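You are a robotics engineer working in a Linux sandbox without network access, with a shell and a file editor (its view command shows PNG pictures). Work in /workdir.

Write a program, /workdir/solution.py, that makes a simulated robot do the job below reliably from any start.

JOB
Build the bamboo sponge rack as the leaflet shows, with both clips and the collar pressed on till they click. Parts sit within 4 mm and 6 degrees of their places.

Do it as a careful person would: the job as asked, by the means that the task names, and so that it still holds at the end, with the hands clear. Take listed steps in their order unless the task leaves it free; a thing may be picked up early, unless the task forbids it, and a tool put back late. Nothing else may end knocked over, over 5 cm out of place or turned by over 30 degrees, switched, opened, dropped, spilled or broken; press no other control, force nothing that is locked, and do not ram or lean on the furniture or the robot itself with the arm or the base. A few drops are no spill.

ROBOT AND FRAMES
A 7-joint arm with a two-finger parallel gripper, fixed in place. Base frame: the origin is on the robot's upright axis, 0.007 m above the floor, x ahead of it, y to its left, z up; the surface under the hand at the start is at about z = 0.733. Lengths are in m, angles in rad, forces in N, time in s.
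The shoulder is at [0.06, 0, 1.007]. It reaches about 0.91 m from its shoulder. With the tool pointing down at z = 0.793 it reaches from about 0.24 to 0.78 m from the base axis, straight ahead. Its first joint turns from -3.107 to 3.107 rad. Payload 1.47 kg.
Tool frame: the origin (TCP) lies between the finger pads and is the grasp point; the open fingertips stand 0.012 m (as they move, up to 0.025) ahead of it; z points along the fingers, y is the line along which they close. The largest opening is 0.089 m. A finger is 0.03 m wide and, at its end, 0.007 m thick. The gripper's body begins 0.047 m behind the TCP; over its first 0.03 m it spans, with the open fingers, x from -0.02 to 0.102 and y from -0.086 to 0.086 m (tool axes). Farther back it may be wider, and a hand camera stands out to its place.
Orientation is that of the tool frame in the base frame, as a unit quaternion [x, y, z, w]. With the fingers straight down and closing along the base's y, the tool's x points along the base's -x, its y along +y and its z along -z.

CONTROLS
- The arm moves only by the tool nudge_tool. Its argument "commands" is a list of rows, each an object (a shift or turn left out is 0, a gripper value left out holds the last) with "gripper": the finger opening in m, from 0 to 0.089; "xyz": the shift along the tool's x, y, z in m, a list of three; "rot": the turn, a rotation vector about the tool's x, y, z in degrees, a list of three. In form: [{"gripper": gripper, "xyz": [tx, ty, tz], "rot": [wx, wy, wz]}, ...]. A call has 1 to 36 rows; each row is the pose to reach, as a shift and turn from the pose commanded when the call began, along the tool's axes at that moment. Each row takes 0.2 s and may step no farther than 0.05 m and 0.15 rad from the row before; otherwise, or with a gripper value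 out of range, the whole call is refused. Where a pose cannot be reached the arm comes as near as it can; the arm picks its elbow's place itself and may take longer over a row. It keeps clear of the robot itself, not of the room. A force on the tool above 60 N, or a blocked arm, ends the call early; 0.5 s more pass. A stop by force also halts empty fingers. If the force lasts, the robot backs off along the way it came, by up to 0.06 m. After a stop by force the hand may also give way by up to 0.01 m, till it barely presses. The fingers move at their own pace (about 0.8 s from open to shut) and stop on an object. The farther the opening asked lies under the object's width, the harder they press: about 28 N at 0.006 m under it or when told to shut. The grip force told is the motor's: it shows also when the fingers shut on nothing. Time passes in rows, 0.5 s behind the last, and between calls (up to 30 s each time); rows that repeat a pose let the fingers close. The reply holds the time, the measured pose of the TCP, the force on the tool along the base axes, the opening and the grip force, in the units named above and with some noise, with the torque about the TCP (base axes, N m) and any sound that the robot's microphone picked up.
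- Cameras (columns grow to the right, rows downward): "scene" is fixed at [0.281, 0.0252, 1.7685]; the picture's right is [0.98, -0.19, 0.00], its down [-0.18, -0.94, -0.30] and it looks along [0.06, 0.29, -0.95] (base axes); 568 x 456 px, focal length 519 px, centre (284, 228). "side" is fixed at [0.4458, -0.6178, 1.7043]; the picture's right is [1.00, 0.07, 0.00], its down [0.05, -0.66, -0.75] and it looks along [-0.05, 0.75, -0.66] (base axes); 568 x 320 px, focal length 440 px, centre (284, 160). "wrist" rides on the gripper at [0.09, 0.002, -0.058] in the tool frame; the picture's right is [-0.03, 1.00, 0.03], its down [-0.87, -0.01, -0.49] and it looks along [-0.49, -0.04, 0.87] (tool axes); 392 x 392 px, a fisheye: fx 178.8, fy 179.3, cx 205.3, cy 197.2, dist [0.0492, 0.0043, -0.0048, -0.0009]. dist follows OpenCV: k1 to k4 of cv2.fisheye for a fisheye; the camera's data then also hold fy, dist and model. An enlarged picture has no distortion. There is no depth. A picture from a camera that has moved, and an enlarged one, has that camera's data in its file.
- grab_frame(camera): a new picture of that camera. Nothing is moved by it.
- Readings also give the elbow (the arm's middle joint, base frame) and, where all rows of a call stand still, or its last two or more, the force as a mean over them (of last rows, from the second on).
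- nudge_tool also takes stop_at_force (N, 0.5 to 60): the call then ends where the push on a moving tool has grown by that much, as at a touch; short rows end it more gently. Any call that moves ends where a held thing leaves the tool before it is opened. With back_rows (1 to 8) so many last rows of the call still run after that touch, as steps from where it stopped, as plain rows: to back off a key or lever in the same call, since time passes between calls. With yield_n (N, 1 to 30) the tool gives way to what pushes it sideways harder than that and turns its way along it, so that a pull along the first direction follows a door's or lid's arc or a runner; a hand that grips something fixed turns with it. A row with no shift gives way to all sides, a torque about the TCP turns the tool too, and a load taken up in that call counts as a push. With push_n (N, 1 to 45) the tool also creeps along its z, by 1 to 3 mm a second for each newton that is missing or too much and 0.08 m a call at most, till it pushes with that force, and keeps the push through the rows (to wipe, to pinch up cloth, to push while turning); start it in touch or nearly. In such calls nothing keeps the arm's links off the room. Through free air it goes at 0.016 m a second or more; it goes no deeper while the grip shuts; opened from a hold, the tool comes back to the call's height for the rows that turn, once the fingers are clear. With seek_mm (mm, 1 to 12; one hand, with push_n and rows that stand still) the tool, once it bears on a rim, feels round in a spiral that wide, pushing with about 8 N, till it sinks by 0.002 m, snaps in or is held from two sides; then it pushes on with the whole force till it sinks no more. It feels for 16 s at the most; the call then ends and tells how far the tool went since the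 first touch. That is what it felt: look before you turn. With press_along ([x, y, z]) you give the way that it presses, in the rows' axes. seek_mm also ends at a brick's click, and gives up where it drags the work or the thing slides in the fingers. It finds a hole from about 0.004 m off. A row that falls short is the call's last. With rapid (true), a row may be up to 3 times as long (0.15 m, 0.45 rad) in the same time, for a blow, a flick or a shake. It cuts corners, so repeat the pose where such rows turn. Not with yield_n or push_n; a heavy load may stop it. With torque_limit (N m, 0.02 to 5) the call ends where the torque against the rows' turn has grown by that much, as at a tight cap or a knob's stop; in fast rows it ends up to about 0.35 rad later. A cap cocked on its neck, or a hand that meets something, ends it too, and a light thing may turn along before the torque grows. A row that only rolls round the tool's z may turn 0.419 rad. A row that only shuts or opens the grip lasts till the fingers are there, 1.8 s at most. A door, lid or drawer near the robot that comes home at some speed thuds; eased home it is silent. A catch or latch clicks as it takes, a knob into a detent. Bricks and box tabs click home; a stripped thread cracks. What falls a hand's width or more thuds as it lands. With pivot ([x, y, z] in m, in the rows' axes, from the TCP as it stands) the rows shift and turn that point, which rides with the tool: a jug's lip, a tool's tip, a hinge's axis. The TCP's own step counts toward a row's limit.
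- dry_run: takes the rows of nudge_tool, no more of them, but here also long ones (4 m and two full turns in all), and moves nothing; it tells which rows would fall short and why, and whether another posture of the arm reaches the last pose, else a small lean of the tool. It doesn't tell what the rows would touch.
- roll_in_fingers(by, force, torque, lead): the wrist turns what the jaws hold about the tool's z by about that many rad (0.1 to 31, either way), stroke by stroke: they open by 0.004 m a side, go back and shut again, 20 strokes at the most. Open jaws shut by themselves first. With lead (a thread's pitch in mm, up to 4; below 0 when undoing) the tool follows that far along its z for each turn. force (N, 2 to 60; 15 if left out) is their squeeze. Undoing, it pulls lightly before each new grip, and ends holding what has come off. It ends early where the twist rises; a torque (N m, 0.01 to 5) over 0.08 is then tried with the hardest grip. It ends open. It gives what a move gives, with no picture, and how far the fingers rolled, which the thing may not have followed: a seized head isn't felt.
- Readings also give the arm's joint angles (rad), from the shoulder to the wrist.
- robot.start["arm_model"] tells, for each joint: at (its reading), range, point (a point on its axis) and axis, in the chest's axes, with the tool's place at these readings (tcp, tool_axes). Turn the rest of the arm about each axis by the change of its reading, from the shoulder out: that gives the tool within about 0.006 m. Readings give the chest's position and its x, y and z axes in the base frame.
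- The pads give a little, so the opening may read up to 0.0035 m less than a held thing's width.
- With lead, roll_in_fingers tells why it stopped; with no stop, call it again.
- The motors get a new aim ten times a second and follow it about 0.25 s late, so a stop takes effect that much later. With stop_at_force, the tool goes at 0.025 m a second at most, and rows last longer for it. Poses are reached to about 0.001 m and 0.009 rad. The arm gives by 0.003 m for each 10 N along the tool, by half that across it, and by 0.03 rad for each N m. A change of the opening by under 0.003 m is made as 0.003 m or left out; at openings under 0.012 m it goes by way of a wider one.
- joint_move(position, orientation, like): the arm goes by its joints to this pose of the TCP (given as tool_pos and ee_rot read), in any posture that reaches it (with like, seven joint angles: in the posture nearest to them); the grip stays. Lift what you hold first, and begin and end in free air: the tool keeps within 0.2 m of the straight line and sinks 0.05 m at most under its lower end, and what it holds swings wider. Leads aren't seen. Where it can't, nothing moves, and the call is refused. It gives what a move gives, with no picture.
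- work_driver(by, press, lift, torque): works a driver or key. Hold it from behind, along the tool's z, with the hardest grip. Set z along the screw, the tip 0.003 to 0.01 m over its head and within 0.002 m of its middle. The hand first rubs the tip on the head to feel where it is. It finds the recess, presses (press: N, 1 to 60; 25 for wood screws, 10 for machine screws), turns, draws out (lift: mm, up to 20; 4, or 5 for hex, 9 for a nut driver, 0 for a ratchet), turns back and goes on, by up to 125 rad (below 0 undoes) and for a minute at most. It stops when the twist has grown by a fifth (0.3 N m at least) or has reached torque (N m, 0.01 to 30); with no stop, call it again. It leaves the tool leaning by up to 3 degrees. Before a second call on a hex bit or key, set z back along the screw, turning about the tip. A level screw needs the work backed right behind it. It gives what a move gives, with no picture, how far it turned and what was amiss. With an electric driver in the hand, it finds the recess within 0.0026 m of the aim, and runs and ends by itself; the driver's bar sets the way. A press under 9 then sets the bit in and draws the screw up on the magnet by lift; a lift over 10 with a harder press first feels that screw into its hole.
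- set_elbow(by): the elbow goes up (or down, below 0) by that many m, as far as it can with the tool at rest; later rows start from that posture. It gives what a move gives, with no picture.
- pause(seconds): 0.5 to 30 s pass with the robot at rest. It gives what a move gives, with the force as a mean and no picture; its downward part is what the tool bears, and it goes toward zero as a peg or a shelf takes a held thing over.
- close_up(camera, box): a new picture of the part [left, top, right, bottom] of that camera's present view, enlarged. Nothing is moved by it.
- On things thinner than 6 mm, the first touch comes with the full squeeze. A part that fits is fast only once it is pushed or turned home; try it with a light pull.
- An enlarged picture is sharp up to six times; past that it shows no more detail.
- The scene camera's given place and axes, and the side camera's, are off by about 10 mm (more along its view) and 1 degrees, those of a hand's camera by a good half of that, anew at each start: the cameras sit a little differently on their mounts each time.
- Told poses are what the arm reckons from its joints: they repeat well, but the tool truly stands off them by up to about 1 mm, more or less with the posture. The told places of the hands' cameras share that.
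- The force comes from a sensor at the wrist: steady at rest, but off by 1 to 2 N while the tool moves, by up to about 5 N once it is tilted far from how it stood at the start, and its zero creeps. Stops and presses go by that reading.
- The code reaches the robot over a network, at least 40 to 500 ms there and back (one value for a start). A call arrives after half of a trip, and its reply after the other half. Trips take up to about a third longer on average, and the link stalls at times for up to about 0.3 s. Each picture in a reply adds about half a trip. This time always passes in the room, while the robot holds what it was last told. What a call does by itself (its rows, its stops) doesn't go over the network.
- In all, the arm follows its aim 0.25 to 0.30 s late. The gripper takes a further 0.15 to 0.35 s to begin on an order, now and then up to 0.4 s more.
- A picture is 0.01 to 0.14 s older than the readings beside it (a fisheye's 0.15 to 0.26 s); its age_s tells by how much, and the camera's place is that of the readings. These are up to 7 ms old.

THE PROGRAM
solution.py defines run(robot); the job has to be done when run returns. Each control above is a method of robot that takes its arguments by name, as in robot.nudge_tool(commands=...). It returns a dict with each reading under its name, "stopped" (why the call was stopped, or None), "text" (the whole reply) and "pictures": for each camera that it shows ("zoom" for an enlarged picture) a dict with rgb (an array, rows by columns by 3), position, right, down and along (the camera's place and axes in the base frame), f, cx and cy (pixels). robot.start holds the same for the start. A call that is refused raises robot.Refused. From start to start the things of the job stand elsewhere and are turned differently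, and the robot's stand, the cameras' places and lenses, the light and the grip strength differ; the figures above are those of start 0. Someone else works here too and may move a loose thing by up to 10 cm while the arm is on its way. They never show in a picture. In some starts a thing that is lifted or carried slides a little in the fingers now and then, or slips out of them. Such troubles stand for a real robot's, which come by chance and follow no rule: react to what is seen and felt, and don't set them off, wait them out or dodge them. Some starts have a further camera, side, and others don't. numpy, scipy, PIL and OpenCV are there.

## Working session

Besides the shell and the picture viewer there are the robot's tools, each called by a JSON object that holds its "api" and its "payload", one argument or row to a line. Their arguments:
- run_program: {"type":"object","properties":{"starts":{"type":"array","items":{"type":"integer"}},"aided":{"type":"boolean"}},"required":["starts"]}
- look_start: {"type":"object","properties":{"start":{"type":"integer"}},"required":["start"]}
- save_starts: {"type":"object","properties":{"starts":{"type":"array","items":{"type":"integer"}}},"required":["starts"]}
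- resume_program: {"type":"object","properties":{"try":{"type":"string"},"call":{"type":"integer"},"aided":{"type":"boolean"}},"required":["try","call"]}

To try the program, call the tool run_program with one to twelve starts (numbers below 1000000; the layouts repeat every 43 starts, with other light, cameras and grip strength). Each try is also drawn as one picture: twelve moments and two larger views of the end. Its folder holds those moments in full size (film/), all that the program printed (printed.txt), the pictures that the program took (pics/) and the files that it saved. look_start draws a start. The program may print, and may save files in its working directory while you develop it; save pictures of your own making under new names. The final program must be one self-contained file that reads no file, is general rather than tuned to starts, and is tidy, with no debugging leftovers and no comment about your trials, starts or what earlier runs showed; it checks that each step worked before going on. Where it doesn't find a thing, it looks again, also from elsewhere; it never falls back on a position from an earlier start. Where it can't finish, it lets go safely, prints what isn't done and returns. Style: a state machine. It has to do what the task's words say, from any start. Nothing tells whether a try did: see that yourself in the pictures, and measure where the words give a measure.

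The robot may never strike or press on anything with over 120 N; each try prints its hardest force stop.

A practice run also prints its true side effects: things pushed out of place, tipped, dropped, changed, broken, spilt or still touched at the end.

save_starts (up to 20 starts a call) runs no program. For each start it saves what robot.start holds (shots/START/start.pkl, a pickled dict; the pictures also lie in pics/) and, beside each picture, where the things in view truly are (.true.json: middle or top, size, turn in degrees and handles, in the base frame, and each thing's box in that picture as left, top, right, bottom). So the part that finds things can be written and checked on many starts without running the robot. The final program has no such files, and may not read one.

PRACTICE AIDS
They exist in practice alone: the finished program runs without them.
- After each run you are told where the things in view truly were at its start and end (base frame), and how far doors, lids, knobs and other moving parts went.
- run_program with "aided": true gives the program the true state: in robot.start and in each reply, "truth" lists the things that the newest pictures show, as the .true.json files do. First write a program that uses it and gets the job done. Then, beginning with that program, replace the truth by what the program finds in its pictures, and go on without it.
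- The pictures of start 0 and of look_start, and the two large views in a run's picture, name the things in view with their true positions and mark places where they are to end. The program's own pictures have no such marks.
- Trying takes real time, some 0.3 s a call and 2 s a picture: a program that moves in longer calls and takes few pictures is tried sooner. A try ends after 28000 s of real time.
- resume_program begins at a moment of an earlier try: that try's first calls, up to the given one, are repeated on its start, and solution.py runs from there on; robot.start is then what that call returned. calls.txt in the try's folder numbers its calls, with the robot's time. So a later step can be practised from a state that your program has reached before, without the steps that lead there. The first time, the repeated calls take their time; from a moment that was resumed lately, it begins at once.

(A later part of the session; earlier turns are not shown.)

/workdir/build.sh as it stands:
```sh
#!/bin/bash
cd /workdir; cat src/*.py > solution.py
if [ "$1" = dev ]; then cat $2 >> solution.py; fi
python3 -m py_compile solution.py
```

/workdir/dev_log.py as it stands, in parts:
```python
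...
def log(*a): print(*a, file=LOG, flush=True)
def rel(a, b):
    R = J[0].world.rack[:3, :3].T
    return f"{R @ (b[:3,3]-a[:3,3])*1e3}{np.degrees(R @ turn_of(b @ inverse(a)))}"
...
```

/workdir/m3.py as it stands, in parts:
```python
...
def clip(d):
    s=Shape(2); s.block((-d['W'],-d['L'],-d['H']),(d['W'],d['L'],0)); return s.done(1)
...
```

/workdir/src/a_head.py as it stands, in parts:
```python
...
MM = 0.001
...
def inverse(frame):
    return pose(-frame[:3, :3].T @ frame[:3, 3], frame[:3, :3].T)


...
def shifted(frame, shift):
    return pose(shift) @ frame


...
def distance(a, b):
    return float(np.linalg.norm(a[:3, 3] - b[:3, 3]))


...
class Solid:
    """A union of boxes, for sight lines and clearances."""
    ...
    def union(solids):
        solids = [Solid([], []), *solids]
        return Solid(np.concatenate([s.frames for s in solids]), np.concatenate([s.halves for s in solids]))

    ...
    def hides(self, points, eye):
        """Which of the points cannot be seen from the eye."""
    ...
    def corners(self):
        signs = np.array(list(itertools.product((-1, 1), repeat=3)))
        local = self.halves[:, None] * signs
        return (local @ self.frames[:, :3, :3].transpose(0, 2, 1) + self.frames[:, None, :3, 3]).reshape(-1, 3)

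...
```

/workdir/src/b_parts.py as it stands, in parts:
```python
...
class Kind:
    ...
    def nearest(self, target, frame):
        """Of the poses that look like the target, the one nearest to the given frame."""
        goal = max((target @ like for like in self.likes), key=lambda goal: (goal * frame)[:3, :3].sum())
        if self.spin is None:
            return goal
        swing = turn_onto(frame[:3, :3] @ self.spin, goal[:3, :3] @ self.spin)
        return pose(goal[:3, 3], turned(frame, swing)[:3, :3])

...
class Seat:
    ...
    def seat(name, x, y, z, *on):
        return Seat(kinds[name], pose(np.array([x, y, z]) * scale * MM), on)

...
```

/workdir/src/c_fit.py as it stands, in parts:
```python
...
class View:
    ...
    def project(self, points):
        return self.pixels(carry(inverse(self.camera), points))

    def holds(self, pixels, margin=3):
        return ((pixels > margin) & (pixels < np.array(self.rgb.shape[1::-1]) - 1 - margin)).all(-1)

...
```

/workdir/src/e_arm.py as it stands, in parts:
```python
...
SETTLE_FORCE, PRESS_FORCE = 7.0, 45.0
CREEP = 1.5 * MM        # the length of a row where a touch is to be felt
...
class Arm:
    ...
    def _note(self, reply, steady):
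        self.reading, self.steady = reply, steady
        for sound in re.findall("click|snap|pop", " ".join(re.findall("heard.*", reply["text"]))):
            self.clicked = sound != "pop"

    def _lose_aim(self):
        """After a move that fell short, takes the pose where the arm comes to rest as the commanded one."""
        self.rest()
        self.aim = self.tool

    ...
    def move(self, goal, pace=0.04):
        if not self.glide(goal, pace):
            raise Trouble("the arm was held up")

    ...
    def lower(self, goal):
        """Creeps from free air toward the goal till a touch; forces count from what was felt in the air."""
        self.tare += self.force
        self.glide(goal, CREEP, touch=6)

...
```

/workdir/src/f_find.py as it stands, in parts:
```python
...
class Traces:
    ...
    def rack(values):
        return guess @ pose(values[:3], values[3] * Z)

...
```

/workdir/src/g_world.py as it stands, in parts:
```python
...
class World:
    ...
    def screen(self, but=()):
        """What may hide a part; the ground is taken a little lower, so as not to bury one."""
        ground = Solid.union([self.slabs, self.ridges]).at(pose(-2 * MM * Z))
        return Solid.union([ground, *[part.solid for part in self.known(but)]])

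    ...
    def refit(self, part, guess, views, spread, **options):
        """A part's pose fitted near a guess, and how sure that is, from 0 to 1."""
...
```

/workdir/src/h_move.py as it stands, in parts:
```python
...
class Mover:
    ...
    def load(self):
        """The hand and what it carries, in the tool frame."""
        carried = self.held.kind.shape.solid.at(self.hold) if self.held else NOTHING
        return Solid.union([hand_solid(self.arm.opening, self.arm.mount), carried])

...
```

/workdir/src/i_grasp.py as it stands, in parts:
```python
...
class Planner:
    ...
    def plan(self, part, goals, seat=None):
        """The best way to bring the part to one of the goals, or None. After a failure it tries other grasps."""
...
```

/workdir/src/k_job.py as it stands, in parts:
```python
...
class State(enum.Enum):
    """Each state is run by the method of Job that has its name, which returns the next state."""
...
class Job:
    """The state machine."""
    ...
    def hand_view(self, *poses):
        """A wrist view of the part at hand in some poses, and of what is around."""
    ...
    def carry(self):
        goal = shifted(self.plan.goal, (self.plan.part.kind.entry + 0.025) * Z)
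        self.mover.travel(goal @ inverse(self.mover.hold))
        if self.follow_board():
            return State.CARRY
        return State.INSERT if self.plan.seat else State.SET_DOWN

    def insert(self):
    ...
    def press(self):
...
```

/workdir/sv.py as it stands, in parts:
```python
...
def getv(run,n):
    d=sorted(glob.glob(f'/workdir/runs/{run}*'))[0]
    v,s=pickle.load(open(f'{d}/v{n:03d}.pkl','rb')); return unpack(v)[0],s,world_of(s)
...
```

```bash
cd /workdir && cat dev_log.py > /tmp/dev_x.py && cat >> /tmp/dev_x.py <<'E'

def x_insert(j):
    arm, w = j.arm, j.world
    goal = j.plan.part.kind.nearest(w.rack @ j.plan.seat.place, arm.aim @ j.mover.hold) @ inverse(j.mover.hold)
    def at(x, y, z): return shifted(goal, w.rack[:3, :3] @ np.array([x, y, z]) * MM)
    for x, y in [(x, y) for y in (-1.5, -0.5, 0.5, 1.5) for x in (0, 1, 2, 3)]:
        arm.move(at(x, y, 11), 3*CREEP); arm.move(at(x, y, 10), CREEP)
        arm.lower(at(x, y, -2)); z0 = (arm.tool - goal)[2, 3] * 1e3
        arm.press(goal[2, 3] + MM, SETTLE_FORCE)
        print(x, y, round(z0, 1), w.rack[:3, :3].T @ (arm.tool - goal)[:3, 3] * 1e3)
        arm.move(shifted(arm.aim, (goal[2, 3] + 11 * MM - arm.aim[2, 3]) * Z), 3 * CREEP)
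    for x, y in [(-1, 2), (4, 2), (0, -3)]:
        arm.move(at(x, y, 11), 3*CREEP); arm.lower(at(x, y, -2))
        r = arm.robot.nudge_tool(commands=[{}] * 8, push_n=8, seek_mm=5)
        arm._note(r, True); print(r['text'][-420:]); arm._lose_aim()
        print(x, y, w.rack[:3, :3].T @ (arm.tool - goal)[:3, 3] * 1e3, arm.force, arm.reading['time_s']); j.hand_view(arm.aim @ j.mover.hold)
        if arm.clicked: break
        arm.move(shifted(arm.aim, (goal[2, 3] + 11 * MM - arm.aim[2, 3]) * Z), 3 * CREEP); print('after lift', rel(arm.aim, arm.tool)); arm._lose_aim()
    return State.DONE
Job.insert = x_insert
E
./build.sh dev /tmp/dev_x.py
```

```text
(no output)
```

{"api": "resume_program", "payload": {
  "try": "023_start17",
  "call": 846
}}

```text
start 17: the program ran to its end; ended at 1603 s after 154 calls; force stops 0; side effects: rack slat0 on the floor; rack collar is still touched; picture: runs/024_start17/film.png
truly, at the start (base frame, m): end panel middle [0.568, 0.332, 0.812], turned 137.0 degrees; end panel middle [0.594, 0.315, 0.812], turned 139.0 degrees; slat middle [0.244, 0.558, 0.756], turned -131.0 degrees; slat middle [0.214, 0.585, 0.756], turned -131.0 degrees; slat middle [0.183, 0.612, 0.756], turned -131.0 degrees; slat middle [0.153, 0.638, 0.756], turned -131.0 degrees; cloth rail middle [0.035, 0.666, 0.742], turned -146.0 degrees; brush holder middle [0.719, 0.287, 0.791], turned -178.0 degrees; scourer holder middle [0.595, 0.234, 0.765], turned 47.0 degrees; rail clip middle [0.513, 0.478, 0.753], turned 67.0 degrees; rail clip middle [0.45, 0.202, 0.753], turned -148.0 degrees; brush collar middle [0.529, 0.14, 0.754], turned 18.0 degrees; rack base middle [0.379, 0.428, 0.76], turned -41.0 degrees; rack parts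 board middle [0.385, 0.435, 0.747], turned -41.0 degrees; rack leaflet middle [0.561, 0.673, 0.866], turned -48.0 degrees
truly, at the end (base frame, m): end panel middle [0.409, 0.401, 0.826], turned -41.0 degrees; end panel middle [0.286, 0.509, 0.826], turned -41.0 degrees; slat middle [-0.041, -0.712, -0.002], turned 163.0 degrees; slat middle [0.323, 0.428, 0.802], turned 139.0 degrees; slat middle [0.341, 0.449, 0.802], turned 139.0 degrees; slat middle [0.359, 0.468, 0.802], turned 138.0 degrees; cloth rail middle [0.388, 0.495, 0.879], turned 139.0 degrees; brush holder middle [0.486, 0.388, 0.804], turned 64.0 degrees; scourer holder middle [0.432, 0.327, 0.779], turned 130.0 degrees; rail clip middle [0.446, 0.444, 0.895], turned 139.0 degrees; rail clip middle [0.323, 0.552, 0.895], turned -42.0 degrees; brush collar middle [0.481, 0.39, 0.86], turned 34.0 degrees; rack base middle [0.379, 0.428, 0.76], turned -41.0 degrees; rack parts board middle [0.385, 0.435, 0.747], turned -41.0 degrees; rack leaflet middle [0.561, 0.673, 0.866], turned -48.0 degrees
0 -1.5 7.2 [ 0.7 -0.8  7.2]
1 -1.5 7.2 [ 1.3 -0.9  7.2]
2 -1.5 7.2 [ 1.4 -0.3  7.1]
3 -1.5 7.1 [ 4.  -2.1  7.2]
0 -0.5 7.2 [1.4 0.4 7.2]
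1 -0.5 7.2 [1.9 0.1 7.4]
2 -0.5 7.2 [1.5 0.4 7.1]
3 -0.5 7.1 [2.6 0.7 7.1]
0 0.5 7.0 [0.6 1.7 7.1]
1 0.5 7.1 [0.8 0.7 7.1]
2 0.5 6.9 [2.8 0.4 6.9]
3 0.5 6.8 [3.  1.  6.8]
0 1.5 6.8 [0.5 2.6 6.9]
1 1.5 6.8 [1.1 2.  7.1]
2 1.5 7.0 [2.7 2.4 6.9]
3 1.5 6.6 [3.9 2.3 7. ]
0.06, 6.08]
ft_torque: [-0.04, 0.06, -0.01]
grip_width: 0.0488
finger_force: 25.0
joint angles: [0.754, 0.436, -0.003, 1.721, 0.007, 0.969, 2.262]
elbow: [0.1851, 0.117, 1.2511]
joints allow a turn about the tool's z of: [0.873, -5.934]
the tool went since the first touch: [-0.0027, 0.0048, -0.001]
chest position: [-0.0002, -0.0001, 1.0071]
chest axes: [[1.0, 0.0, 0.0002], [0.0, 1.0, 0.0001], [-0.0002, -0.0001, 1.0]]
-1 2 [-6.3  4.   5.9] [-2.  -0.1  7.2] 1548.3
after lift [ 1.3 -1.  -5.1][-0.3  0.  -0.1]
-0.14, 6.2]
ft_torque: [-0.04, 0.07, -0.01]
grip_width: 0.0488
finger_force: 24.9
joint angles: [0.749, 0.445, -0.007, 1.71, 0.007, 0.972, 2.244]
elbow: [0.1869, 0.1179, 1.2489]
joints allow a turn about the tool's z of: [0.873, -5.934]
the tool went since the first touch: [-0.0025, 0.0056, -0.001]
chest position: [-0.0002, -0.0001, 1.0071]
chest axes: [[1.0, 0.0, 0.0002], [0.0, 1.0, 0.0001], [-0.0002, -0.0001, 1.0]]
4 2 [-1.2  6.1  4.8] [-1.5 -1.1  7.8] 1574.3
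after lift [ 0.5 -1.4 -5.4][-0.2  0.   0. ]
, -0.18, 6.34]
ft_torque: [-0.07, 0.04, 0.0]
grip_width: 0.0488
finger_force: 24.6
joint angles: [0.759, 0.431, -0.01, 1.735, 0.0, 0.967, 2.264]
elbow: [0.1839, 0.1171, 1.2512]
joints allow a turn about the tool's z of: [0.873, -5.934]
the tool went since the first touch: [-0.0021, 0.0054, -0.0012]
chest position: [-0.0002, -0.0001, 1.0071]
chest axes: [[1.0, 0.0, 0.0002], [0.0, 1.0, 0.0001], [-0.0002, -0.0001, 1.0]]
0 -3 [-5.2  0.3  3.6] [-1.9 -1.2  7.6] 1600.5
after lift [ 0.6 -1.2 -5.3][-0.3  0.  -0.1]
real 1591 troubles 0 open 1
```

```bash
cd /workdir && for r in 023_start2 023_start16 022_start3 022_start6 021_start0; do echo $r; n=$(grep -n "PLAN brush collar seat 11" runs/$r/log.txt | tail -1 | cut -d: -f1); sed -n "$n,\$p" runs/$r/log.txt | sed -n '/== INSERT/,/== RELEASE/p' | grep "  t \|locate" | sed 's/  */ /g; s/STOP stopped in//' | cut -c1-120 | tail -7; done; python3 - <<E
from PIL import Image
import glob
fs=sorted(glob.glob('runs/023_start17/film/*')); print(fs[-3:])
E
```

```text
023_start2
 locate sure 0.55 n 268 off [-3. 0.3 -0.1][-0. 0.3 0. ] part-seat [ 3.5 0.3 33. ][ 0.2 1. -0. ]
 t 1440.6 at [101.2 40.9 137.7] F [1.2 0. 1.3] w 47.3 
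 locate sure 0.53 n 490 off [-3.3 0.4 0.5][0.1 0.3 0. ] part-seat [ 0.7 -0.5 12.3][-0.5 0.2 0. ]
 t 1442.4 at [100.4 41.1 136. ] F [1.3 0.3 1.3] w 47.3 
 t 1445.3 at [100.3 41.5 126.2] F [1. 0.2 4.2] w 47.3 
 t 1446.7 at [100.4 41.6 126.2] F [1.2 0.3 4. ] w 47.3 
 locate sure 0.54 n 676 off [-3.2 0.4 0.2][0. 0.3 0. ] part-seat [-0.1 0.6 1. ][-0. -0.3 0. ]
023_start16
 t 1250.5 at [106.7 40.1 138.5] F [0.8 0.2 0.2] w 47.5 
 locate sure 0.60 n 685 off [ 0.7 0.2 -0.4][-0.1 -0.2 0.1] part-seat [-0.5 -0.3 12.1][0.3 0.3 0. ]
 t 1252.8 at [107.2 40.3 137.1] F [0.8 0.2 0.7] w 47.5 
 t 1255.9 at [107.6 41.1 128. ] F [0.1 0.3 4.7] w 47.5 
 t 1257.7 at [107.6 41.2 127.9] F [-0.1 -0.7 8.6] w 47.5 
 t 1259.4 at [107.8 41.5 128. ] F [0.6 0. 3.1] w 47.5 
 locate sure 0.56 n 952 off [ 0.7 0.3 -0.2][-0.1 -0.3 0.1] part-seat [0.6 0.6 1.1][ 0. 0.1 -0. ]
022_start3
 t 1174.7 at [105.2 40.2 158.5] F [-0.4 -1.4 0. ] w 47.2 
 locate sure 0.46 n 307 off [0.6 0.4 1. ][ 0.2 0.1 -0.1] part-seat [ 0.3 -0.8 32.4][-0.4 -0.1 0. ]
 t 1177.5 at [104.8 40.7 137.8] F [-0.4 -1.1 0. ] w 47.2 
 locate sure 0.43 n 565 off [0.4 0.7 1.9][0.2 0.1 0. ] part-seat [-0.1 -0.1 11.3][0.2 0.4 0. ]
 t 1179.5 at [104.8 40.9 137. ] F [-0.5 -1.2 0. ] w 47.2 
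 t 1182.3 at [104.7 41.4 126.4] F [-0.7 -1.1 2.8] w 47.2 
 locate sure 0.41 n 809 off [0.7 0.3 0.9][0.2 0.1 0.1] part-seat [-0.5 0.4 1. ][ 0.1 -0.3 -0. ]
022_start6
 locate sure 0.59 n 299 off [-1.5 -0.1 1. ][-0.1 -0.4 0.2] part-seat [ 1.9 -0.6 32.2][ 0. -0.1 0. ]
 t 1012.2 at [109.3 43.5 144.6] F [ 0.5 -0.9 -1.1] w 50.4 
 locate sure 0.53 n 554 off [-1.5 0.1 0.9][-0.1 -0.5 0.2] part-seat [-0. -0.3 11.7][-0. -0.2 0. ]
 t 1013.9 at [109.1 43.8 142.7] F [ 0.5 -0.8 -1.1] w 50.4 
 t 1016.8 at [109.2 44.2 133.9] F [ 0. -1.2 3.3] w 50.4 
 t 1018.0 at [109.2 44.3 134.1] F [ 0.3 -1.3 1.5] w 50.4 
 locate sure 0.54 n 789 off [-1.5 0.1 1.1][-0.3 -0.5 0.2] part-seat [-0.1 0.3 1.3][ 0.3 -0. 0. ]
021_start0
 locate sure 0.56 n 249 off [0.5 1.1 0.2][0.1 0.3 0. ] part-seat [ 0.8 -1.6 33. ][-0.5 -0.4 0. ]
 t 726.1 at [110.3 42.4 141.7] F [-0.6 0.4 -0.5] w 49.6 
 locate sure 0.52 n 433 off [0.3 1. 0.5][0.2 0.4 0.1] part-seat [-0. -0.7 11. ][-0.2 0. 0. ]
 t 728.1 at [110.4 42.7 140.3] F [-0.6 0.3 -0.8] w 49.6 
 t 731.0 at [110.2 43.4 131.3] F [-1.2 0.6 3.9] w 49.6 
 t 732.4 at [110.2 43.4 131.3] F [-1.2 0. 1.8] w 49.6 
 locate sure 0.49 n 550 off [0.2 1.1 1. ][0.1 0.4 0.1] part-seat [0.4 0.5 0.7][-0. 0. 0.]
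['runs/023_start17/film/09_1735s.png', 'runs/023_start17/film/10_2135s.png', 'runs/023_start17/film/11_2498s.png']
```

```bash
cd /workdir && grep -n "PLAN brush holder" -A25 runs/023_start17/log.txt | grep "PLAN\|view" | cut -c1-130; n=$(grep -n "PLAN brush collar seat 11" runs/023_start16/log.txt | tail -1 | cut -d: -f1); v=$(sed -n "$n,\$p" runs/023_start16/log.txt | sed -n '/== INSERT/,/== RELEASE/p' | grep view | head -1 | awk '{print $2}'); python3 - <<E
import pickle,numpy as np,cv2,re
ims=[]
for r,n in [('023_start17',190),('024_start17',1),('024_start17',3),('023_start16',$v)]:
    v,s=pickle.load(open(f'runs/{r}/v{n:03d}.pkl','rb')); r=v[0]['rgb'].astype(np.float32)
    r=np.clip(r*230/np.percentile(r,98),0,255).astype(np.uint8)
    ims.append(cv2.resize(r[10:310,90:310],None,fx=1.8,fy=1.8,interpolation=cv2.INTER_CUBIC))
cv2.imwrite('/tmp/m.png',np.hstack(ims)[...,::-1])
E
```

```text
1241:   PLAN brush holder seat None cost 4.0 from [347.8 117.9  44.8] to [315.7   0.   23.5] w 48 open 64 lean [60.  29.9] tcp [-9
1247-   view 176 scene (456, 568)
1249-   view 177 wrist (392, 392)
1260-   view 178 scene (456, 568)
1263-   view 179 wrist (392, 392)
1272:   PLAN brush holder seat 10 cost 3.6 from [316.    0.2  22.7] to [107.5  41.1  58.8] w 48 open 64 lean [60.  30.1] tcp [-5.5
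1278-   view 180 scene (456, 568)
1280-   view 181 wrist (392, 392)
1291-   view 182 scene (456, 568)
1294-   view 183 wrist (392, 392)
```

View /tmp/m.png

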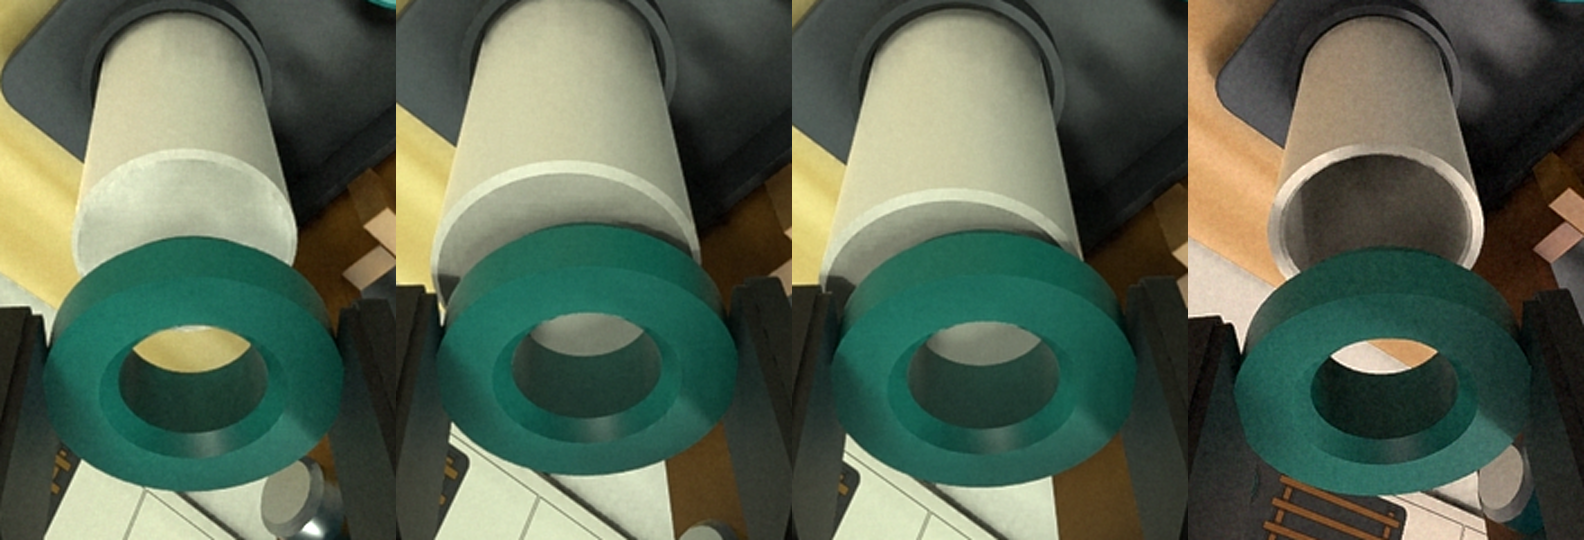

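```bash
cd /workdir && grep -n "brush holder" runs/023_start17/log.txt | head -16 | sed 's/  */ /g' | cut -c1-150; grep -n "^   .panel\|^   holder\|^    panel" runs/023_start17/log.txt | sed 's/  */ /g' | cut -c1-420 | head -5; sed -n 1,45p runs/023_start17/log.txt | grep "view\|=="; grep -n "class Shape" -A95 src/a_head.py
```

```text
38: follow brush holder sure 0.83 n 438 at [348.1 118.3 45.1] up [-0. 0. 1.] real 55
65: recheck brush holder sure 0.62 n 438 moved [ 0. -0.6 -1.1][ 0.1 -0.1 0. ]
102: recheck brush holder sure 0.82 n 438 moved [-0.1 0.6 1.2][-0.1 0.1 -0. ]
256: recheck brush holder sure 0.58 n 442 moved [-0.1 -0.6 -0.5][ 0. -0.1 0. ]
294: recheck brush holder sure 0.87 n 220 moved [-0.1 0.1 0.2][-0. 0. -0.]
344: recheck brush holder sure 0.88 n 221 moved [-0. 0. -0.1][-0. -0. 0.]
382: recheck brush holder sure 0.83 n 437 moved [0. 0.4 0.5][0. 0. 0.]
442: recheck brush holder sure 0.80 n 251 moved [-0.1 -0.4 -0.2][-0. -0. 0.]
478: follow brush holder sure 0.66 n 262 at [347.9 117.8 44.9] up [-0. -0. -1.] real 511
479: recheck brush holder sure 0.66 n 262 moved [ 0.2 -0.1 -0.2][ 1. -179.9 0.5]
528: recheck brush holder sure 0.91 n 168 moved [-0.1 0.1 0.3][ 0. -0. 0.]
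577: recheck brush holder sure 0.91 n 169 moved [-0. -0. 0.][-0. -0. 0.]
627: recheck brush holder sure 0.91 n 168 moved [ 0. 0. -0.][-0. 0. -0.]
681: recheck brush holder sure 0.91 n 169 moved [ 0. 0. -0.][ 0. -0. 0.]
717: recheck brush holder sure 0.83 n 333 moved [-0.3 0.5 1. ][-0. -0. 0.]
741: recheck brush holder sure 0.90 n 169 moved [ 0.3 -0.6 -1. ][ 0. 0. -0.]
52: panel [235. 57.5 67.1]T0; panel [204.3 53. 66.9]T0; holder [348.1 118.3 45.1]T0; holder [290. -2.9 20. ]T0; collar [ 301.7 -116.9 8.5]T0; l clip [ 67.4 125.6 7.7]T0; l clip [ 201.8 -121.9 7.5]T0; slat [-307.2 9.6 11.2]T0; slat [-267.1 9.5 11.1]T0; slat [-186.5 9.3 10.8]T0; slat [-226.8 9.4 11.1]T0; h rail [-414.4 -46.9 -3.1]T0
243: panel [183.3 -33.3 20.4]T107; panel [263. 48. 33.]T72; holder [348. 118.4 45.2]T0; holder [326.4 -6.2 19.9]T0; collar [ 301.8 -116.8 8.2]T0; l clip [ 67.4 125.6 7.9]T0; l clip [ 192.9 -142.6 4.1]T25; slat [-307.1 9.7 11.5]T0; slat [-266.9 9.6 11.4]T0; slat [-186.5 9.4 11. ]T0; slat [-226.7 9.5 11.3]T0; h rail [-414.3 -47. -3.1]T0
431: panel [247.7 -11.1 19.4]T90; holder [347.8 118.3 45.3]T0; holder [326.3 -6.5 19.9]T180; collar [ 302.8 -119.3 8.4]T0; l clip [ 67.3 125.4 7.7]T0; l clip [ 192.8 -142.9 4. ]T24; slat [-307.4 9.5 11. ]T0; slat [-267.2 9.5 11. ]T0; slat [-186.6 9.3 11. ]T0; slat [-226.9 9.3 11.2]T0; h rail [-414.7 -46.9 -3.1]T0
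731: holder [347.4 118.5 46.3]T180; holder [326.3 -6.3 20.1]T180; collar [ 302.9 -119.3 8.1]T0; l clip [ 67.3 125.3 7.8]T0; l clip [ 192.7 -143.2 4. ]T25; slat [-191.1 -48.4 11.5]T92; h rail [-414.5 -47. -3. ]T0
826: holder [347.7 118.2 45.7]T180; holder [326.3 -6.5 19.9]T180; collar [ 302.8 -119.2 8.4]T0; l clip [ 67.3 125.4 7.8]T0; l clip [ 192.7 -143.1 4.1]T25; slat [206.7 28.6 13.1]T89; h rail [-414.6 -47.1 -3.1]T0
== ORIENT real 1 sim 0.0
   view 1 scene (456, 568)
   view 2 scene (456, 568)
   view 3 wrist (784, 683)
   view 4 wrist (567, 784)
   view 5 wrist (784, 638)
   view 6 wrist (392, 392)
   view 7 wrist (392, 392)
   view 8 scene (455, 1099)
== SURVEY real 30 sim 33.5
   view 9 scene (456, 568)
   view 10 scene (1183, 1704)
   view 11 wrist (752, 784)
   view 12 wrist (752, 784)
   view 13 wrist (752, 784)
157:class Shape:
158-    """A thing's edges and volume. It is drawn in millimetres; `done` scales it to metres."""
159-
160-    def __init__(self, step=3.0, softness=1.0):
161-        self.step, self.softness = step, softness       # the spacing of its edge points; how vague its edges look
162-        self._rows, self._frames, self._halves, self._walls = [], [], [], []
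163-
164-    def line(self, a, b, normal, other):
165-        count = max(1, int(np.linalg.norm(b - a) / self.step + 0.37))
166-        for k in range(count):
167-            self._rows.append([a + (b - a) * (k + 0.5) / count, unit(b - a), normal, other])
168-
169-    def prism(self, outline, low, high, axes=(X, Y, Z), caps=(-1, 1)):
170-        """The edges of an anticlockwise outline drawn out along the third axis."""
171-        u, v, w = axes
172-        corners = [a * u + b * v for a, b in outline]
173-        sides = [unit(b - a) for a, b in zip(corners, corners[1:] + corners[:1])]
174-        normals = [(side @ v) * u - (side @ u) * v for side in sides]
175-        for k, (a, b) in enumerate(zip(corners, corners[1:] + corners[:1])):
176-            for cap in caps:
177-                level = (high if cap > 0 else low) * w
178-                self.line(a + level, b + level, normals[k], cap * w)
179-            if normals[k] @ normals[k - 1] < 0.85:
180-                self.line(a + low * w, a + high * w, normals[k], normals[k - 1])
181-
182-    def fill(self, a, b, frame=np.eye(4)):
183-        self._frames.append(frame @ pose(np.add(a, b) / 2))
184-        self._halves.append(np.abs(np.subtract(b, a)) / 2)
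185-
186-    def block(self, a, b):
187-        self.prism([(a[0], a[1]), (b[0], a[1]), (b[0], b[1]), (a[0], b[1])], a[2], b[2])
188-        self.fill(a, b)
189-
190-    def lathe(self, profile, frame=np.eye(4)):
191-        """The rims and outer walls of an anticlockwise (radius, height) profile turned about z."""
192-        profile = np.array(profile, float)
193-        normals = unit(np.diff(profile, axis=0))[:, ::-1] * [1, -1]
194-        for k, (radius, height) in enumerate(profile[1:-1], 1):
195-            count = 4 * max(4, int(1.6 * radius / self.step))
196-            for angle in np.arange(count) * 2 * np.pi / count:
197-                out, along, up = (frame @ pose(turn=angle * Z))[:3, :3].T
198-                faces = [n[0] * out + n[1] * up for n in normals[k - 1:k + 1]]
199-                self._rows.append([frame[:3, 3] + radius * out + height * up, along, *faces])
200-        for (radius, low), (_, high), normal in zip(profile, profile[1:], normals):
201-            if normal[0] > 0.999:
202-                count = max(2, int((high - low) / self.step + 0.37))
203-                for height in low + (high - low) * (np.arange(count) + 0.5) / count:
204-                    self._walls += [[*carry(frame, height * Z), side * radius, *frame[:3, 2]] for side in (-1, 1)]
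205-
206-    def fill_tube(self, inner, outer, low, high, frame=np.eye(4)):
207-        for angle in np.arange(16) * np.pi / 8:
208-            self.fill((inner, -0.19 * outer, low), (0.98 * outer, 0.19 * outer, high), frame @ pose(turn=angle * Z))
209-
210-    def fill_rod(self, radius, low, high, frame=np.eye(4)):
211-        a, b = radius * np.cos(np.pi / 8), radius * np.sin(np.pi / 8)
212-        for angle in np.arange(4) * np.pi / 4:
213-            self.fill((-a, -b, low), (a, b, high), frame @ pose(turn=angle * Z))
214-
215-    def done(self, scale):
216-        size = scale * MM
217-        self.points, self.tangents, *self.faces = np.array(self._rows).transpose(1, 0, 2)
218-        self.points = self.points * size
219-        self.walls = np.array(self._walls).reshape(-1, 7) * ([size] * 4 + [1] * 3)
220-        self.solid = Solid(self._frames, np.array(self._halves) * size)
221-        self.solid.frames[:, :3, 3] *= size
222-        self.corners = self.solid.corners()
223-        self.radius = float(np.linalg.norm(self.corners, axis=1).max())
224-        self.skin = np.random.default_rng(0).permutation(self.solid.cloud(2 * self.step * MM))[:150]
225-        return self
226-
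227-    def samples(self, count):
228-        """Some edge points with their directions and faces, and for those on a round wall's axis, its radius."""
229-        walls = np.pad(self.walls[:, [0, 1, 2, 4, 5, 6]], ((0, 0), (0, 6)))
230-        rows = np.concatenate([np.hstack([self.points, self.tangents, *self.faces]), walls])
231-        radii = np.append(np.zeros(len(self.points)), self.walls[:, 3])
232-        some = np.random.default_rng(0).permutation(len(rows))[:count]
233-        return np.float32(rows[some]).T.reshape(4, 3, -1), np.float32(radii[some])
234-
235-    def edges_from(self, eye):
236-        """Points, directions and outward ways of the edges and outlines that show from an eye in the shape's frame."""
237-        sight = unit(eye - self.points)
238-        facing = np.maximum(*[(face * sight).sum(1) for face in self.faces]) > 0.03
239-        centre, radius, axis = self.walls[:, :3], self.walls[:, 3:4], self.walls[:, 4:]
240-        across = np.cross(axis, eye - centre)
241-        ratio = np.clip(radius / np.maximum(np.linalg.norm(across, axis=1, keepdims=True), 1e-9), -1, 1)
242-        outline = centre + radius * (ratio * np.cross(unit(across), axis) + np.sqrt(1 - ratio ** 2) * unit(across))
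243-        beside = np.abs(ratio[:, 0]) < 0.8
244-        points = np.concatenate([self.points[facing], outline[beside]])
245-        tangents = np.concatenate([self.tangents[facing], axis[beside]])
246-        outwards = np.concatenate([sum(self.faces)[facing], unit(outline - centre)[beside]])
247-        shown = ~self.solid.hides(points, eye) & (np.abs((tangents * unit(eye - points)).sum(1)) < 0.97)
248-        return points[shown], tangents[shown], outwards[shown]
249-
250-
```

```bash
cd /workdir && rm -f resume.pkl; ./build.sh; cat sv.py; python3 - <<E
import json,glob,collections
c=collections.Counter()
for f in glob.glob('shots/*/pics/*scene*.true.json'):
    d=json.load(open(f))
    for t in (d if isinstance(d,list) else d.get('things',d)):
        if 'tilt' in t: c[t['name'],int(round(t['tilt']/10)*10)]+=1
print(sorted(c.items()))
E
cat > /tmp/hol.py <<'E'
import sys; sys.path.insert(0,'/workdir')
from sv import *
import re,glob
np.set_printoptions(precision=2,suppress=True,linewidth=200)
def feat(v,p,w):
    top=p.kind.shape.corners[:,2].max(); s=w.scale*MM
    end=np.sign(carry(inverse(p.pose),v.eye)[2])
    a=np.arange(48)*np.pi/24
    out=[]
    P=[carry(p.pose,np.c_[r*s*np.cos(a),r*s*np.sin(a),0*a+end*top]) for r in (23.5,17)]
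    ok=np.ones(48,bool)
    for q in P: ok&=v.holds(v.project(q))&~Solid.union([w.screen(but=[p]),v.blind]).hides(q,v.eye)
    if ok.sum()<40: return None
    g=np.log(cv2.blur(v.rgb,(2,2)).sum(2)+10.).astype(np.float32)
    I=[cv2.remap(g,v.project(q[ok]).astype(np.float32)[None],None,cv2.INTER_LINEAR)[0] for q in P]
    return np.percentile(np.abs(I[0]-I[1]),75), v.focal*MM/distance(v.camera,p.pose)
for run in sorted(glob.glob('runs/02[0-3]*'))+sorted(glob.glob('runs/01[6-9]*')):
    r=run[5:]; res={2:[],3:[]}
    for f in sorted(glob.glob(run+'/v*.pkl'))[12:]:
        n=int(f[-7:-4])
        try: v,s,w=getv(r,n)
        except Exception as e: continue
        for i in (2,3):
            p=w.parts[i]
            if p.pose is None or s['held']==i: continue
            x=feat(v,p,w)
            if x and x[1]>1.0:
                fd=w.refit(p,p.pose,[v],[1.2*MM]*3+[.015]*3)
                if fd.sure<.5: continue
                p.pose=fd.pose; x=feat(v,p,w)
                if x: res[i].append(f"{n}{'w' if v.tool is not None else 's'}{x[1]:.0f}:{x[0]*100:.0f}")
    for i in res:
        if res[i]: print(r,i,' '.join(res[i][-14:]))
E
python3 /tmp/hol.py
```

```text
"""sv.py RUN n n n : overlays of logged views (the world as it stood at the NEXT view)"""
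from off import *
def world_of(s):
    w=World(s['rack'],s['scale']); w.leaflet=Solid(*s['leaflet'])
    for p,q,P,i in zip(w.parts,w.seats,s['poses'],s['seats']): p.pose,q.part=P,None if i is None else w.parts[i]
    return w
def getv(run,n):
    d=sorted(glob.glob(f'/workdir/runs/{run}*'))[0]
    v,s=pickle.load(open(f'{d}/v{n:03d}.pkl','rb')); return unpack(v)[0],s,world_of(s)
if __name__=='__main__':
    ims=[]; size=int(sys.argv[2])
    for n in map(int,sys.argv[3:]):
        v,s,w=getv(sys.argv[1],n)
        try: _,s2,w=getv(sys.argv[1],n+1)
        except Exception: s2=s
        if s['held'] is not None and v.tool is not None: w.parts[s['held']].pose=v.tool@(s2['hold'] if s2['held']==s['held'] else s['hold'])
        ims.append(draw(v,[(w.base,w.rack,2)]+[(p.kind.shape,p.pose,int(p not in w.loose())) for p in w.known()],size/max(v.rgb.shape),w.screen()))
    mont(ims,'/tmp/m.png',min(len(ims),1600//size),1,False)
[(('brush collar', 0), 36), (('brush collar', 30), 4), (('brush holder', 0), 40), (('cloth rail', 0), 16), (('cloth rail', 10), 21), (('cloth rail', 30), 1), (('cloth rail', 120), 2), (('end panel', 0), 80), (('rack base', 0), 30), (('rack leaflet', 0), 5), (('rack parts board', 0), 26), (('rail clip', 0), 80), (('scourer holder', 0), 38), (('scourer holder', 20), 2), (('slat', 0), 154), (('slat', 10), 2), (('slat', 90), 4)]
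021_start0 2 20s2:139 23w2:152 24s2:138 28s2:136 29w1:123 35s2:139 41s2:139 47s2:139 53s2:140 59s2:139 65s2:143 75s2:143 89w3:124 95w3:111
021_start0 3 28s2:139 29w1:190 35s2:114 41s2:112 47s2:113 53s2:113 59s2:112 65s2:114 75s2:114 84w3:159 88w3:168 102s2:117 103w2:179 104w2:138
021_start16 2 13s2:151 17w1:138 19s2:153 22w2:160 23s2:154 24w2:148 27s1:155 33w2:174 38s3:139 39w2:95
021_start16 3 13s2:111 19s2:112 22w2:121 23s2:111 27s1:109 32w2:115 33w2:135 38s3:107 39w1:131
022_start16 2 75s3:144 78s2:150 81w2:172 82s2:152 83w2:140 86s1:152 92w2:158 93s3:147 95s2:150 98w2:176 99s3:149 100w2:55 103s2:149 106w2:175
022_start16 3 75s3:111 78s2:112 81w2:119 82s2:114 83w2:135 86s1:114 91w2:117 92w2:133 93s3:114 95s2:112 98w2:120 99s3:111 103s2:111 106w2:114
022_start3 2 51s2:188 53s2:194 56w2:142 57s2:190 74s2:191 80s2:189 87s2:191 89s2:192 92w2:145 93s2:188 101s2:192 115w3:119 120w3:136 124w3:138
022_start3 3 110w3:164 114w3:108 116s2:139 118w2:114 119w2:221 120w2:211 121w1:166 122w1:165 126w1:145 129w2:151 130w2:153 131s2:138 132w2:114 133w2:126
022_start6 2 73w2:137 74s2:116 80s2:119 87s2:120 90s1:122 93w2:141 94s2:121 106s1:120 109w2:144 117w3:129 121w3:131 123s2:152 125w2:161 128w2:117
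022_start6 3 157w2:215 160s2:123 161w2:164 162w2:133 163s2:127 166w2:222 169s2:121 170w2:158 171w2:133 172s2:121 175w2:211 178s2:122 179w2:155 180w2:130
023_start11 2 197w2:141 200s2:155 231s2:161 233w2:137 236s2:147 267s2:161 269w2:143 272s2:153 303s2:161 305w2:134 308s2:149 340s2:162 342w2:140 345s2:147
023_start11 3 115s2:117 123s2:119 129s2:118 147s2:115 195s2:120 198w2:119 231s2:117 234w2:116 267s2:121 270w2:117 303s2:125 306w2:116 340s2:120 343w2:117
023_start13 2 16w1:144 19s2:143 22w2:159 33s2:138 36w2:155
023_start13 3 33s2:112 36w2:127
023_start16 2 87s2:153 90w2:154 92s3:151 97s3:157 98w2:88 106s3:155 114s3:152 131s3:156 141s5:155 142w3:106 147s5:119 156w3:129 161w3:124 165w2:120
023_start16 3 87s2:113 90w2:117 92s3:113 97s3:110 98w2:124 99w2:132 106s3:110 114s3:109 115w2:104 131s3:110 143w3:142 148w3:14 171s2:21 172w2:43
023_start17 2 181w2:7 218s2:12 220w2:24 255s2:11 257w2:24 290s2:10 292w2:22 326s2:12 328w2:23 333w2:23 361s2:11 363w2:23 400s2:11 402w2:24
023_start17 3 175w3:35 186w2:18 218s2:21 221w2:28 255s2:21 258w2:28 290s2:21 293w2:29 326s2:21 329w2:27 361s2:20 364w2:29 400s2:21 403w2:28
023_start19 2 24s1:120 31w1:109 40w2:116 41w3:115 45s1:161 46w2:139 50s1:165 51w2:155
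023_start19 3 16w1:150 19s1:119 22w2:133 24s1:139 40w1:139 45s1:117 48w2:131 50s1:118 53w2:127
023_start2 2 127s2:145 130w2:166 133w2:150 140s2:137 143s2:131 146w2:172 149w2:149 156s2:138 174s2:136 184s4:130 185w2:74 193w3:128 198w3:119 204w2:104
023_start2 3 133w2:143 140s2:118 143s2:114 146w2:138 149w2:140 156s2:120 165w2:115 174s2:128 186w3:129 191w3:174 204w2:151 207w2:147 208w2:144 211w2:203
017_start1 2 15s2:113
017_start1 3 15s2:156
018_start1 2 15w2:141 17w4:95 32w3:92 45w3:124
018_start1 3 18w3:155 31w3:151 51s3:119 52w2:151 53w2:115
019_start0 2 54s2:143 57w2:149 58s2:143 79s2:139 82w2:143 83s2:139 89s2:144 95s2:141 101s2:142 107s2:142 122s2:139 136w3:123 140w3:118 142w2:120
019_start0 3 83s2:113 89s2:113 95s2:114 101s2:114 107s2:112 122s2:113 123w1:119 131w3:150 135w3:161 137w1:127 138w1:133 147s2:114 148w2:168 149w2:129
019_start10 2 64s2:168 67s2:166 71s2:163 77s2:160 81s2:167 85s2:160 91s2:164 93s2:162 99s2:163 106s2:162 113s5:144 124w2:135 128w2:112 130w2:117
019_start10 3 152w1:162 158s2:135 161w1:168 163s2:134 166w1:163 177s2:135 180w1:164 183s2:136 185w2:122 186s2:133 189w1:163 195s2:132 196w2:161 197w2:127
019_start16 2 47s3:154 50s2:153 51s2:150 54w2:157 55s2:156 58w2:159 59s2:152 62w2:160 63s2:150 66w2:161 67s2:155 70w2:159 71s2:151 74w2:159
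019_start16 3 47s3:110 50s2:108 51s2:111 54w2:123 55s2:113 58w2:116 59s2:111 62w2:125 63s2:110 66w2:124 67s2:113 70w2:121 71s2:110 74w2:119
019_start18 2 51s1:138 54w2:155 55s2:139 59s2:137 65s2:131 68s1:132 71w2:145 72s2:134 79s2:132 86s1:137 89w2:142 90s2:133 100w2:58 104w2:83
019_start18 3 68s1:121 71w2:155 72s2:121 73w2:129 79s2:121 86s1:120 89w2:163 90s2:142 95w3:131 99w3:126 106w2:175 110s2:118 111w2:178 112w2:142
```

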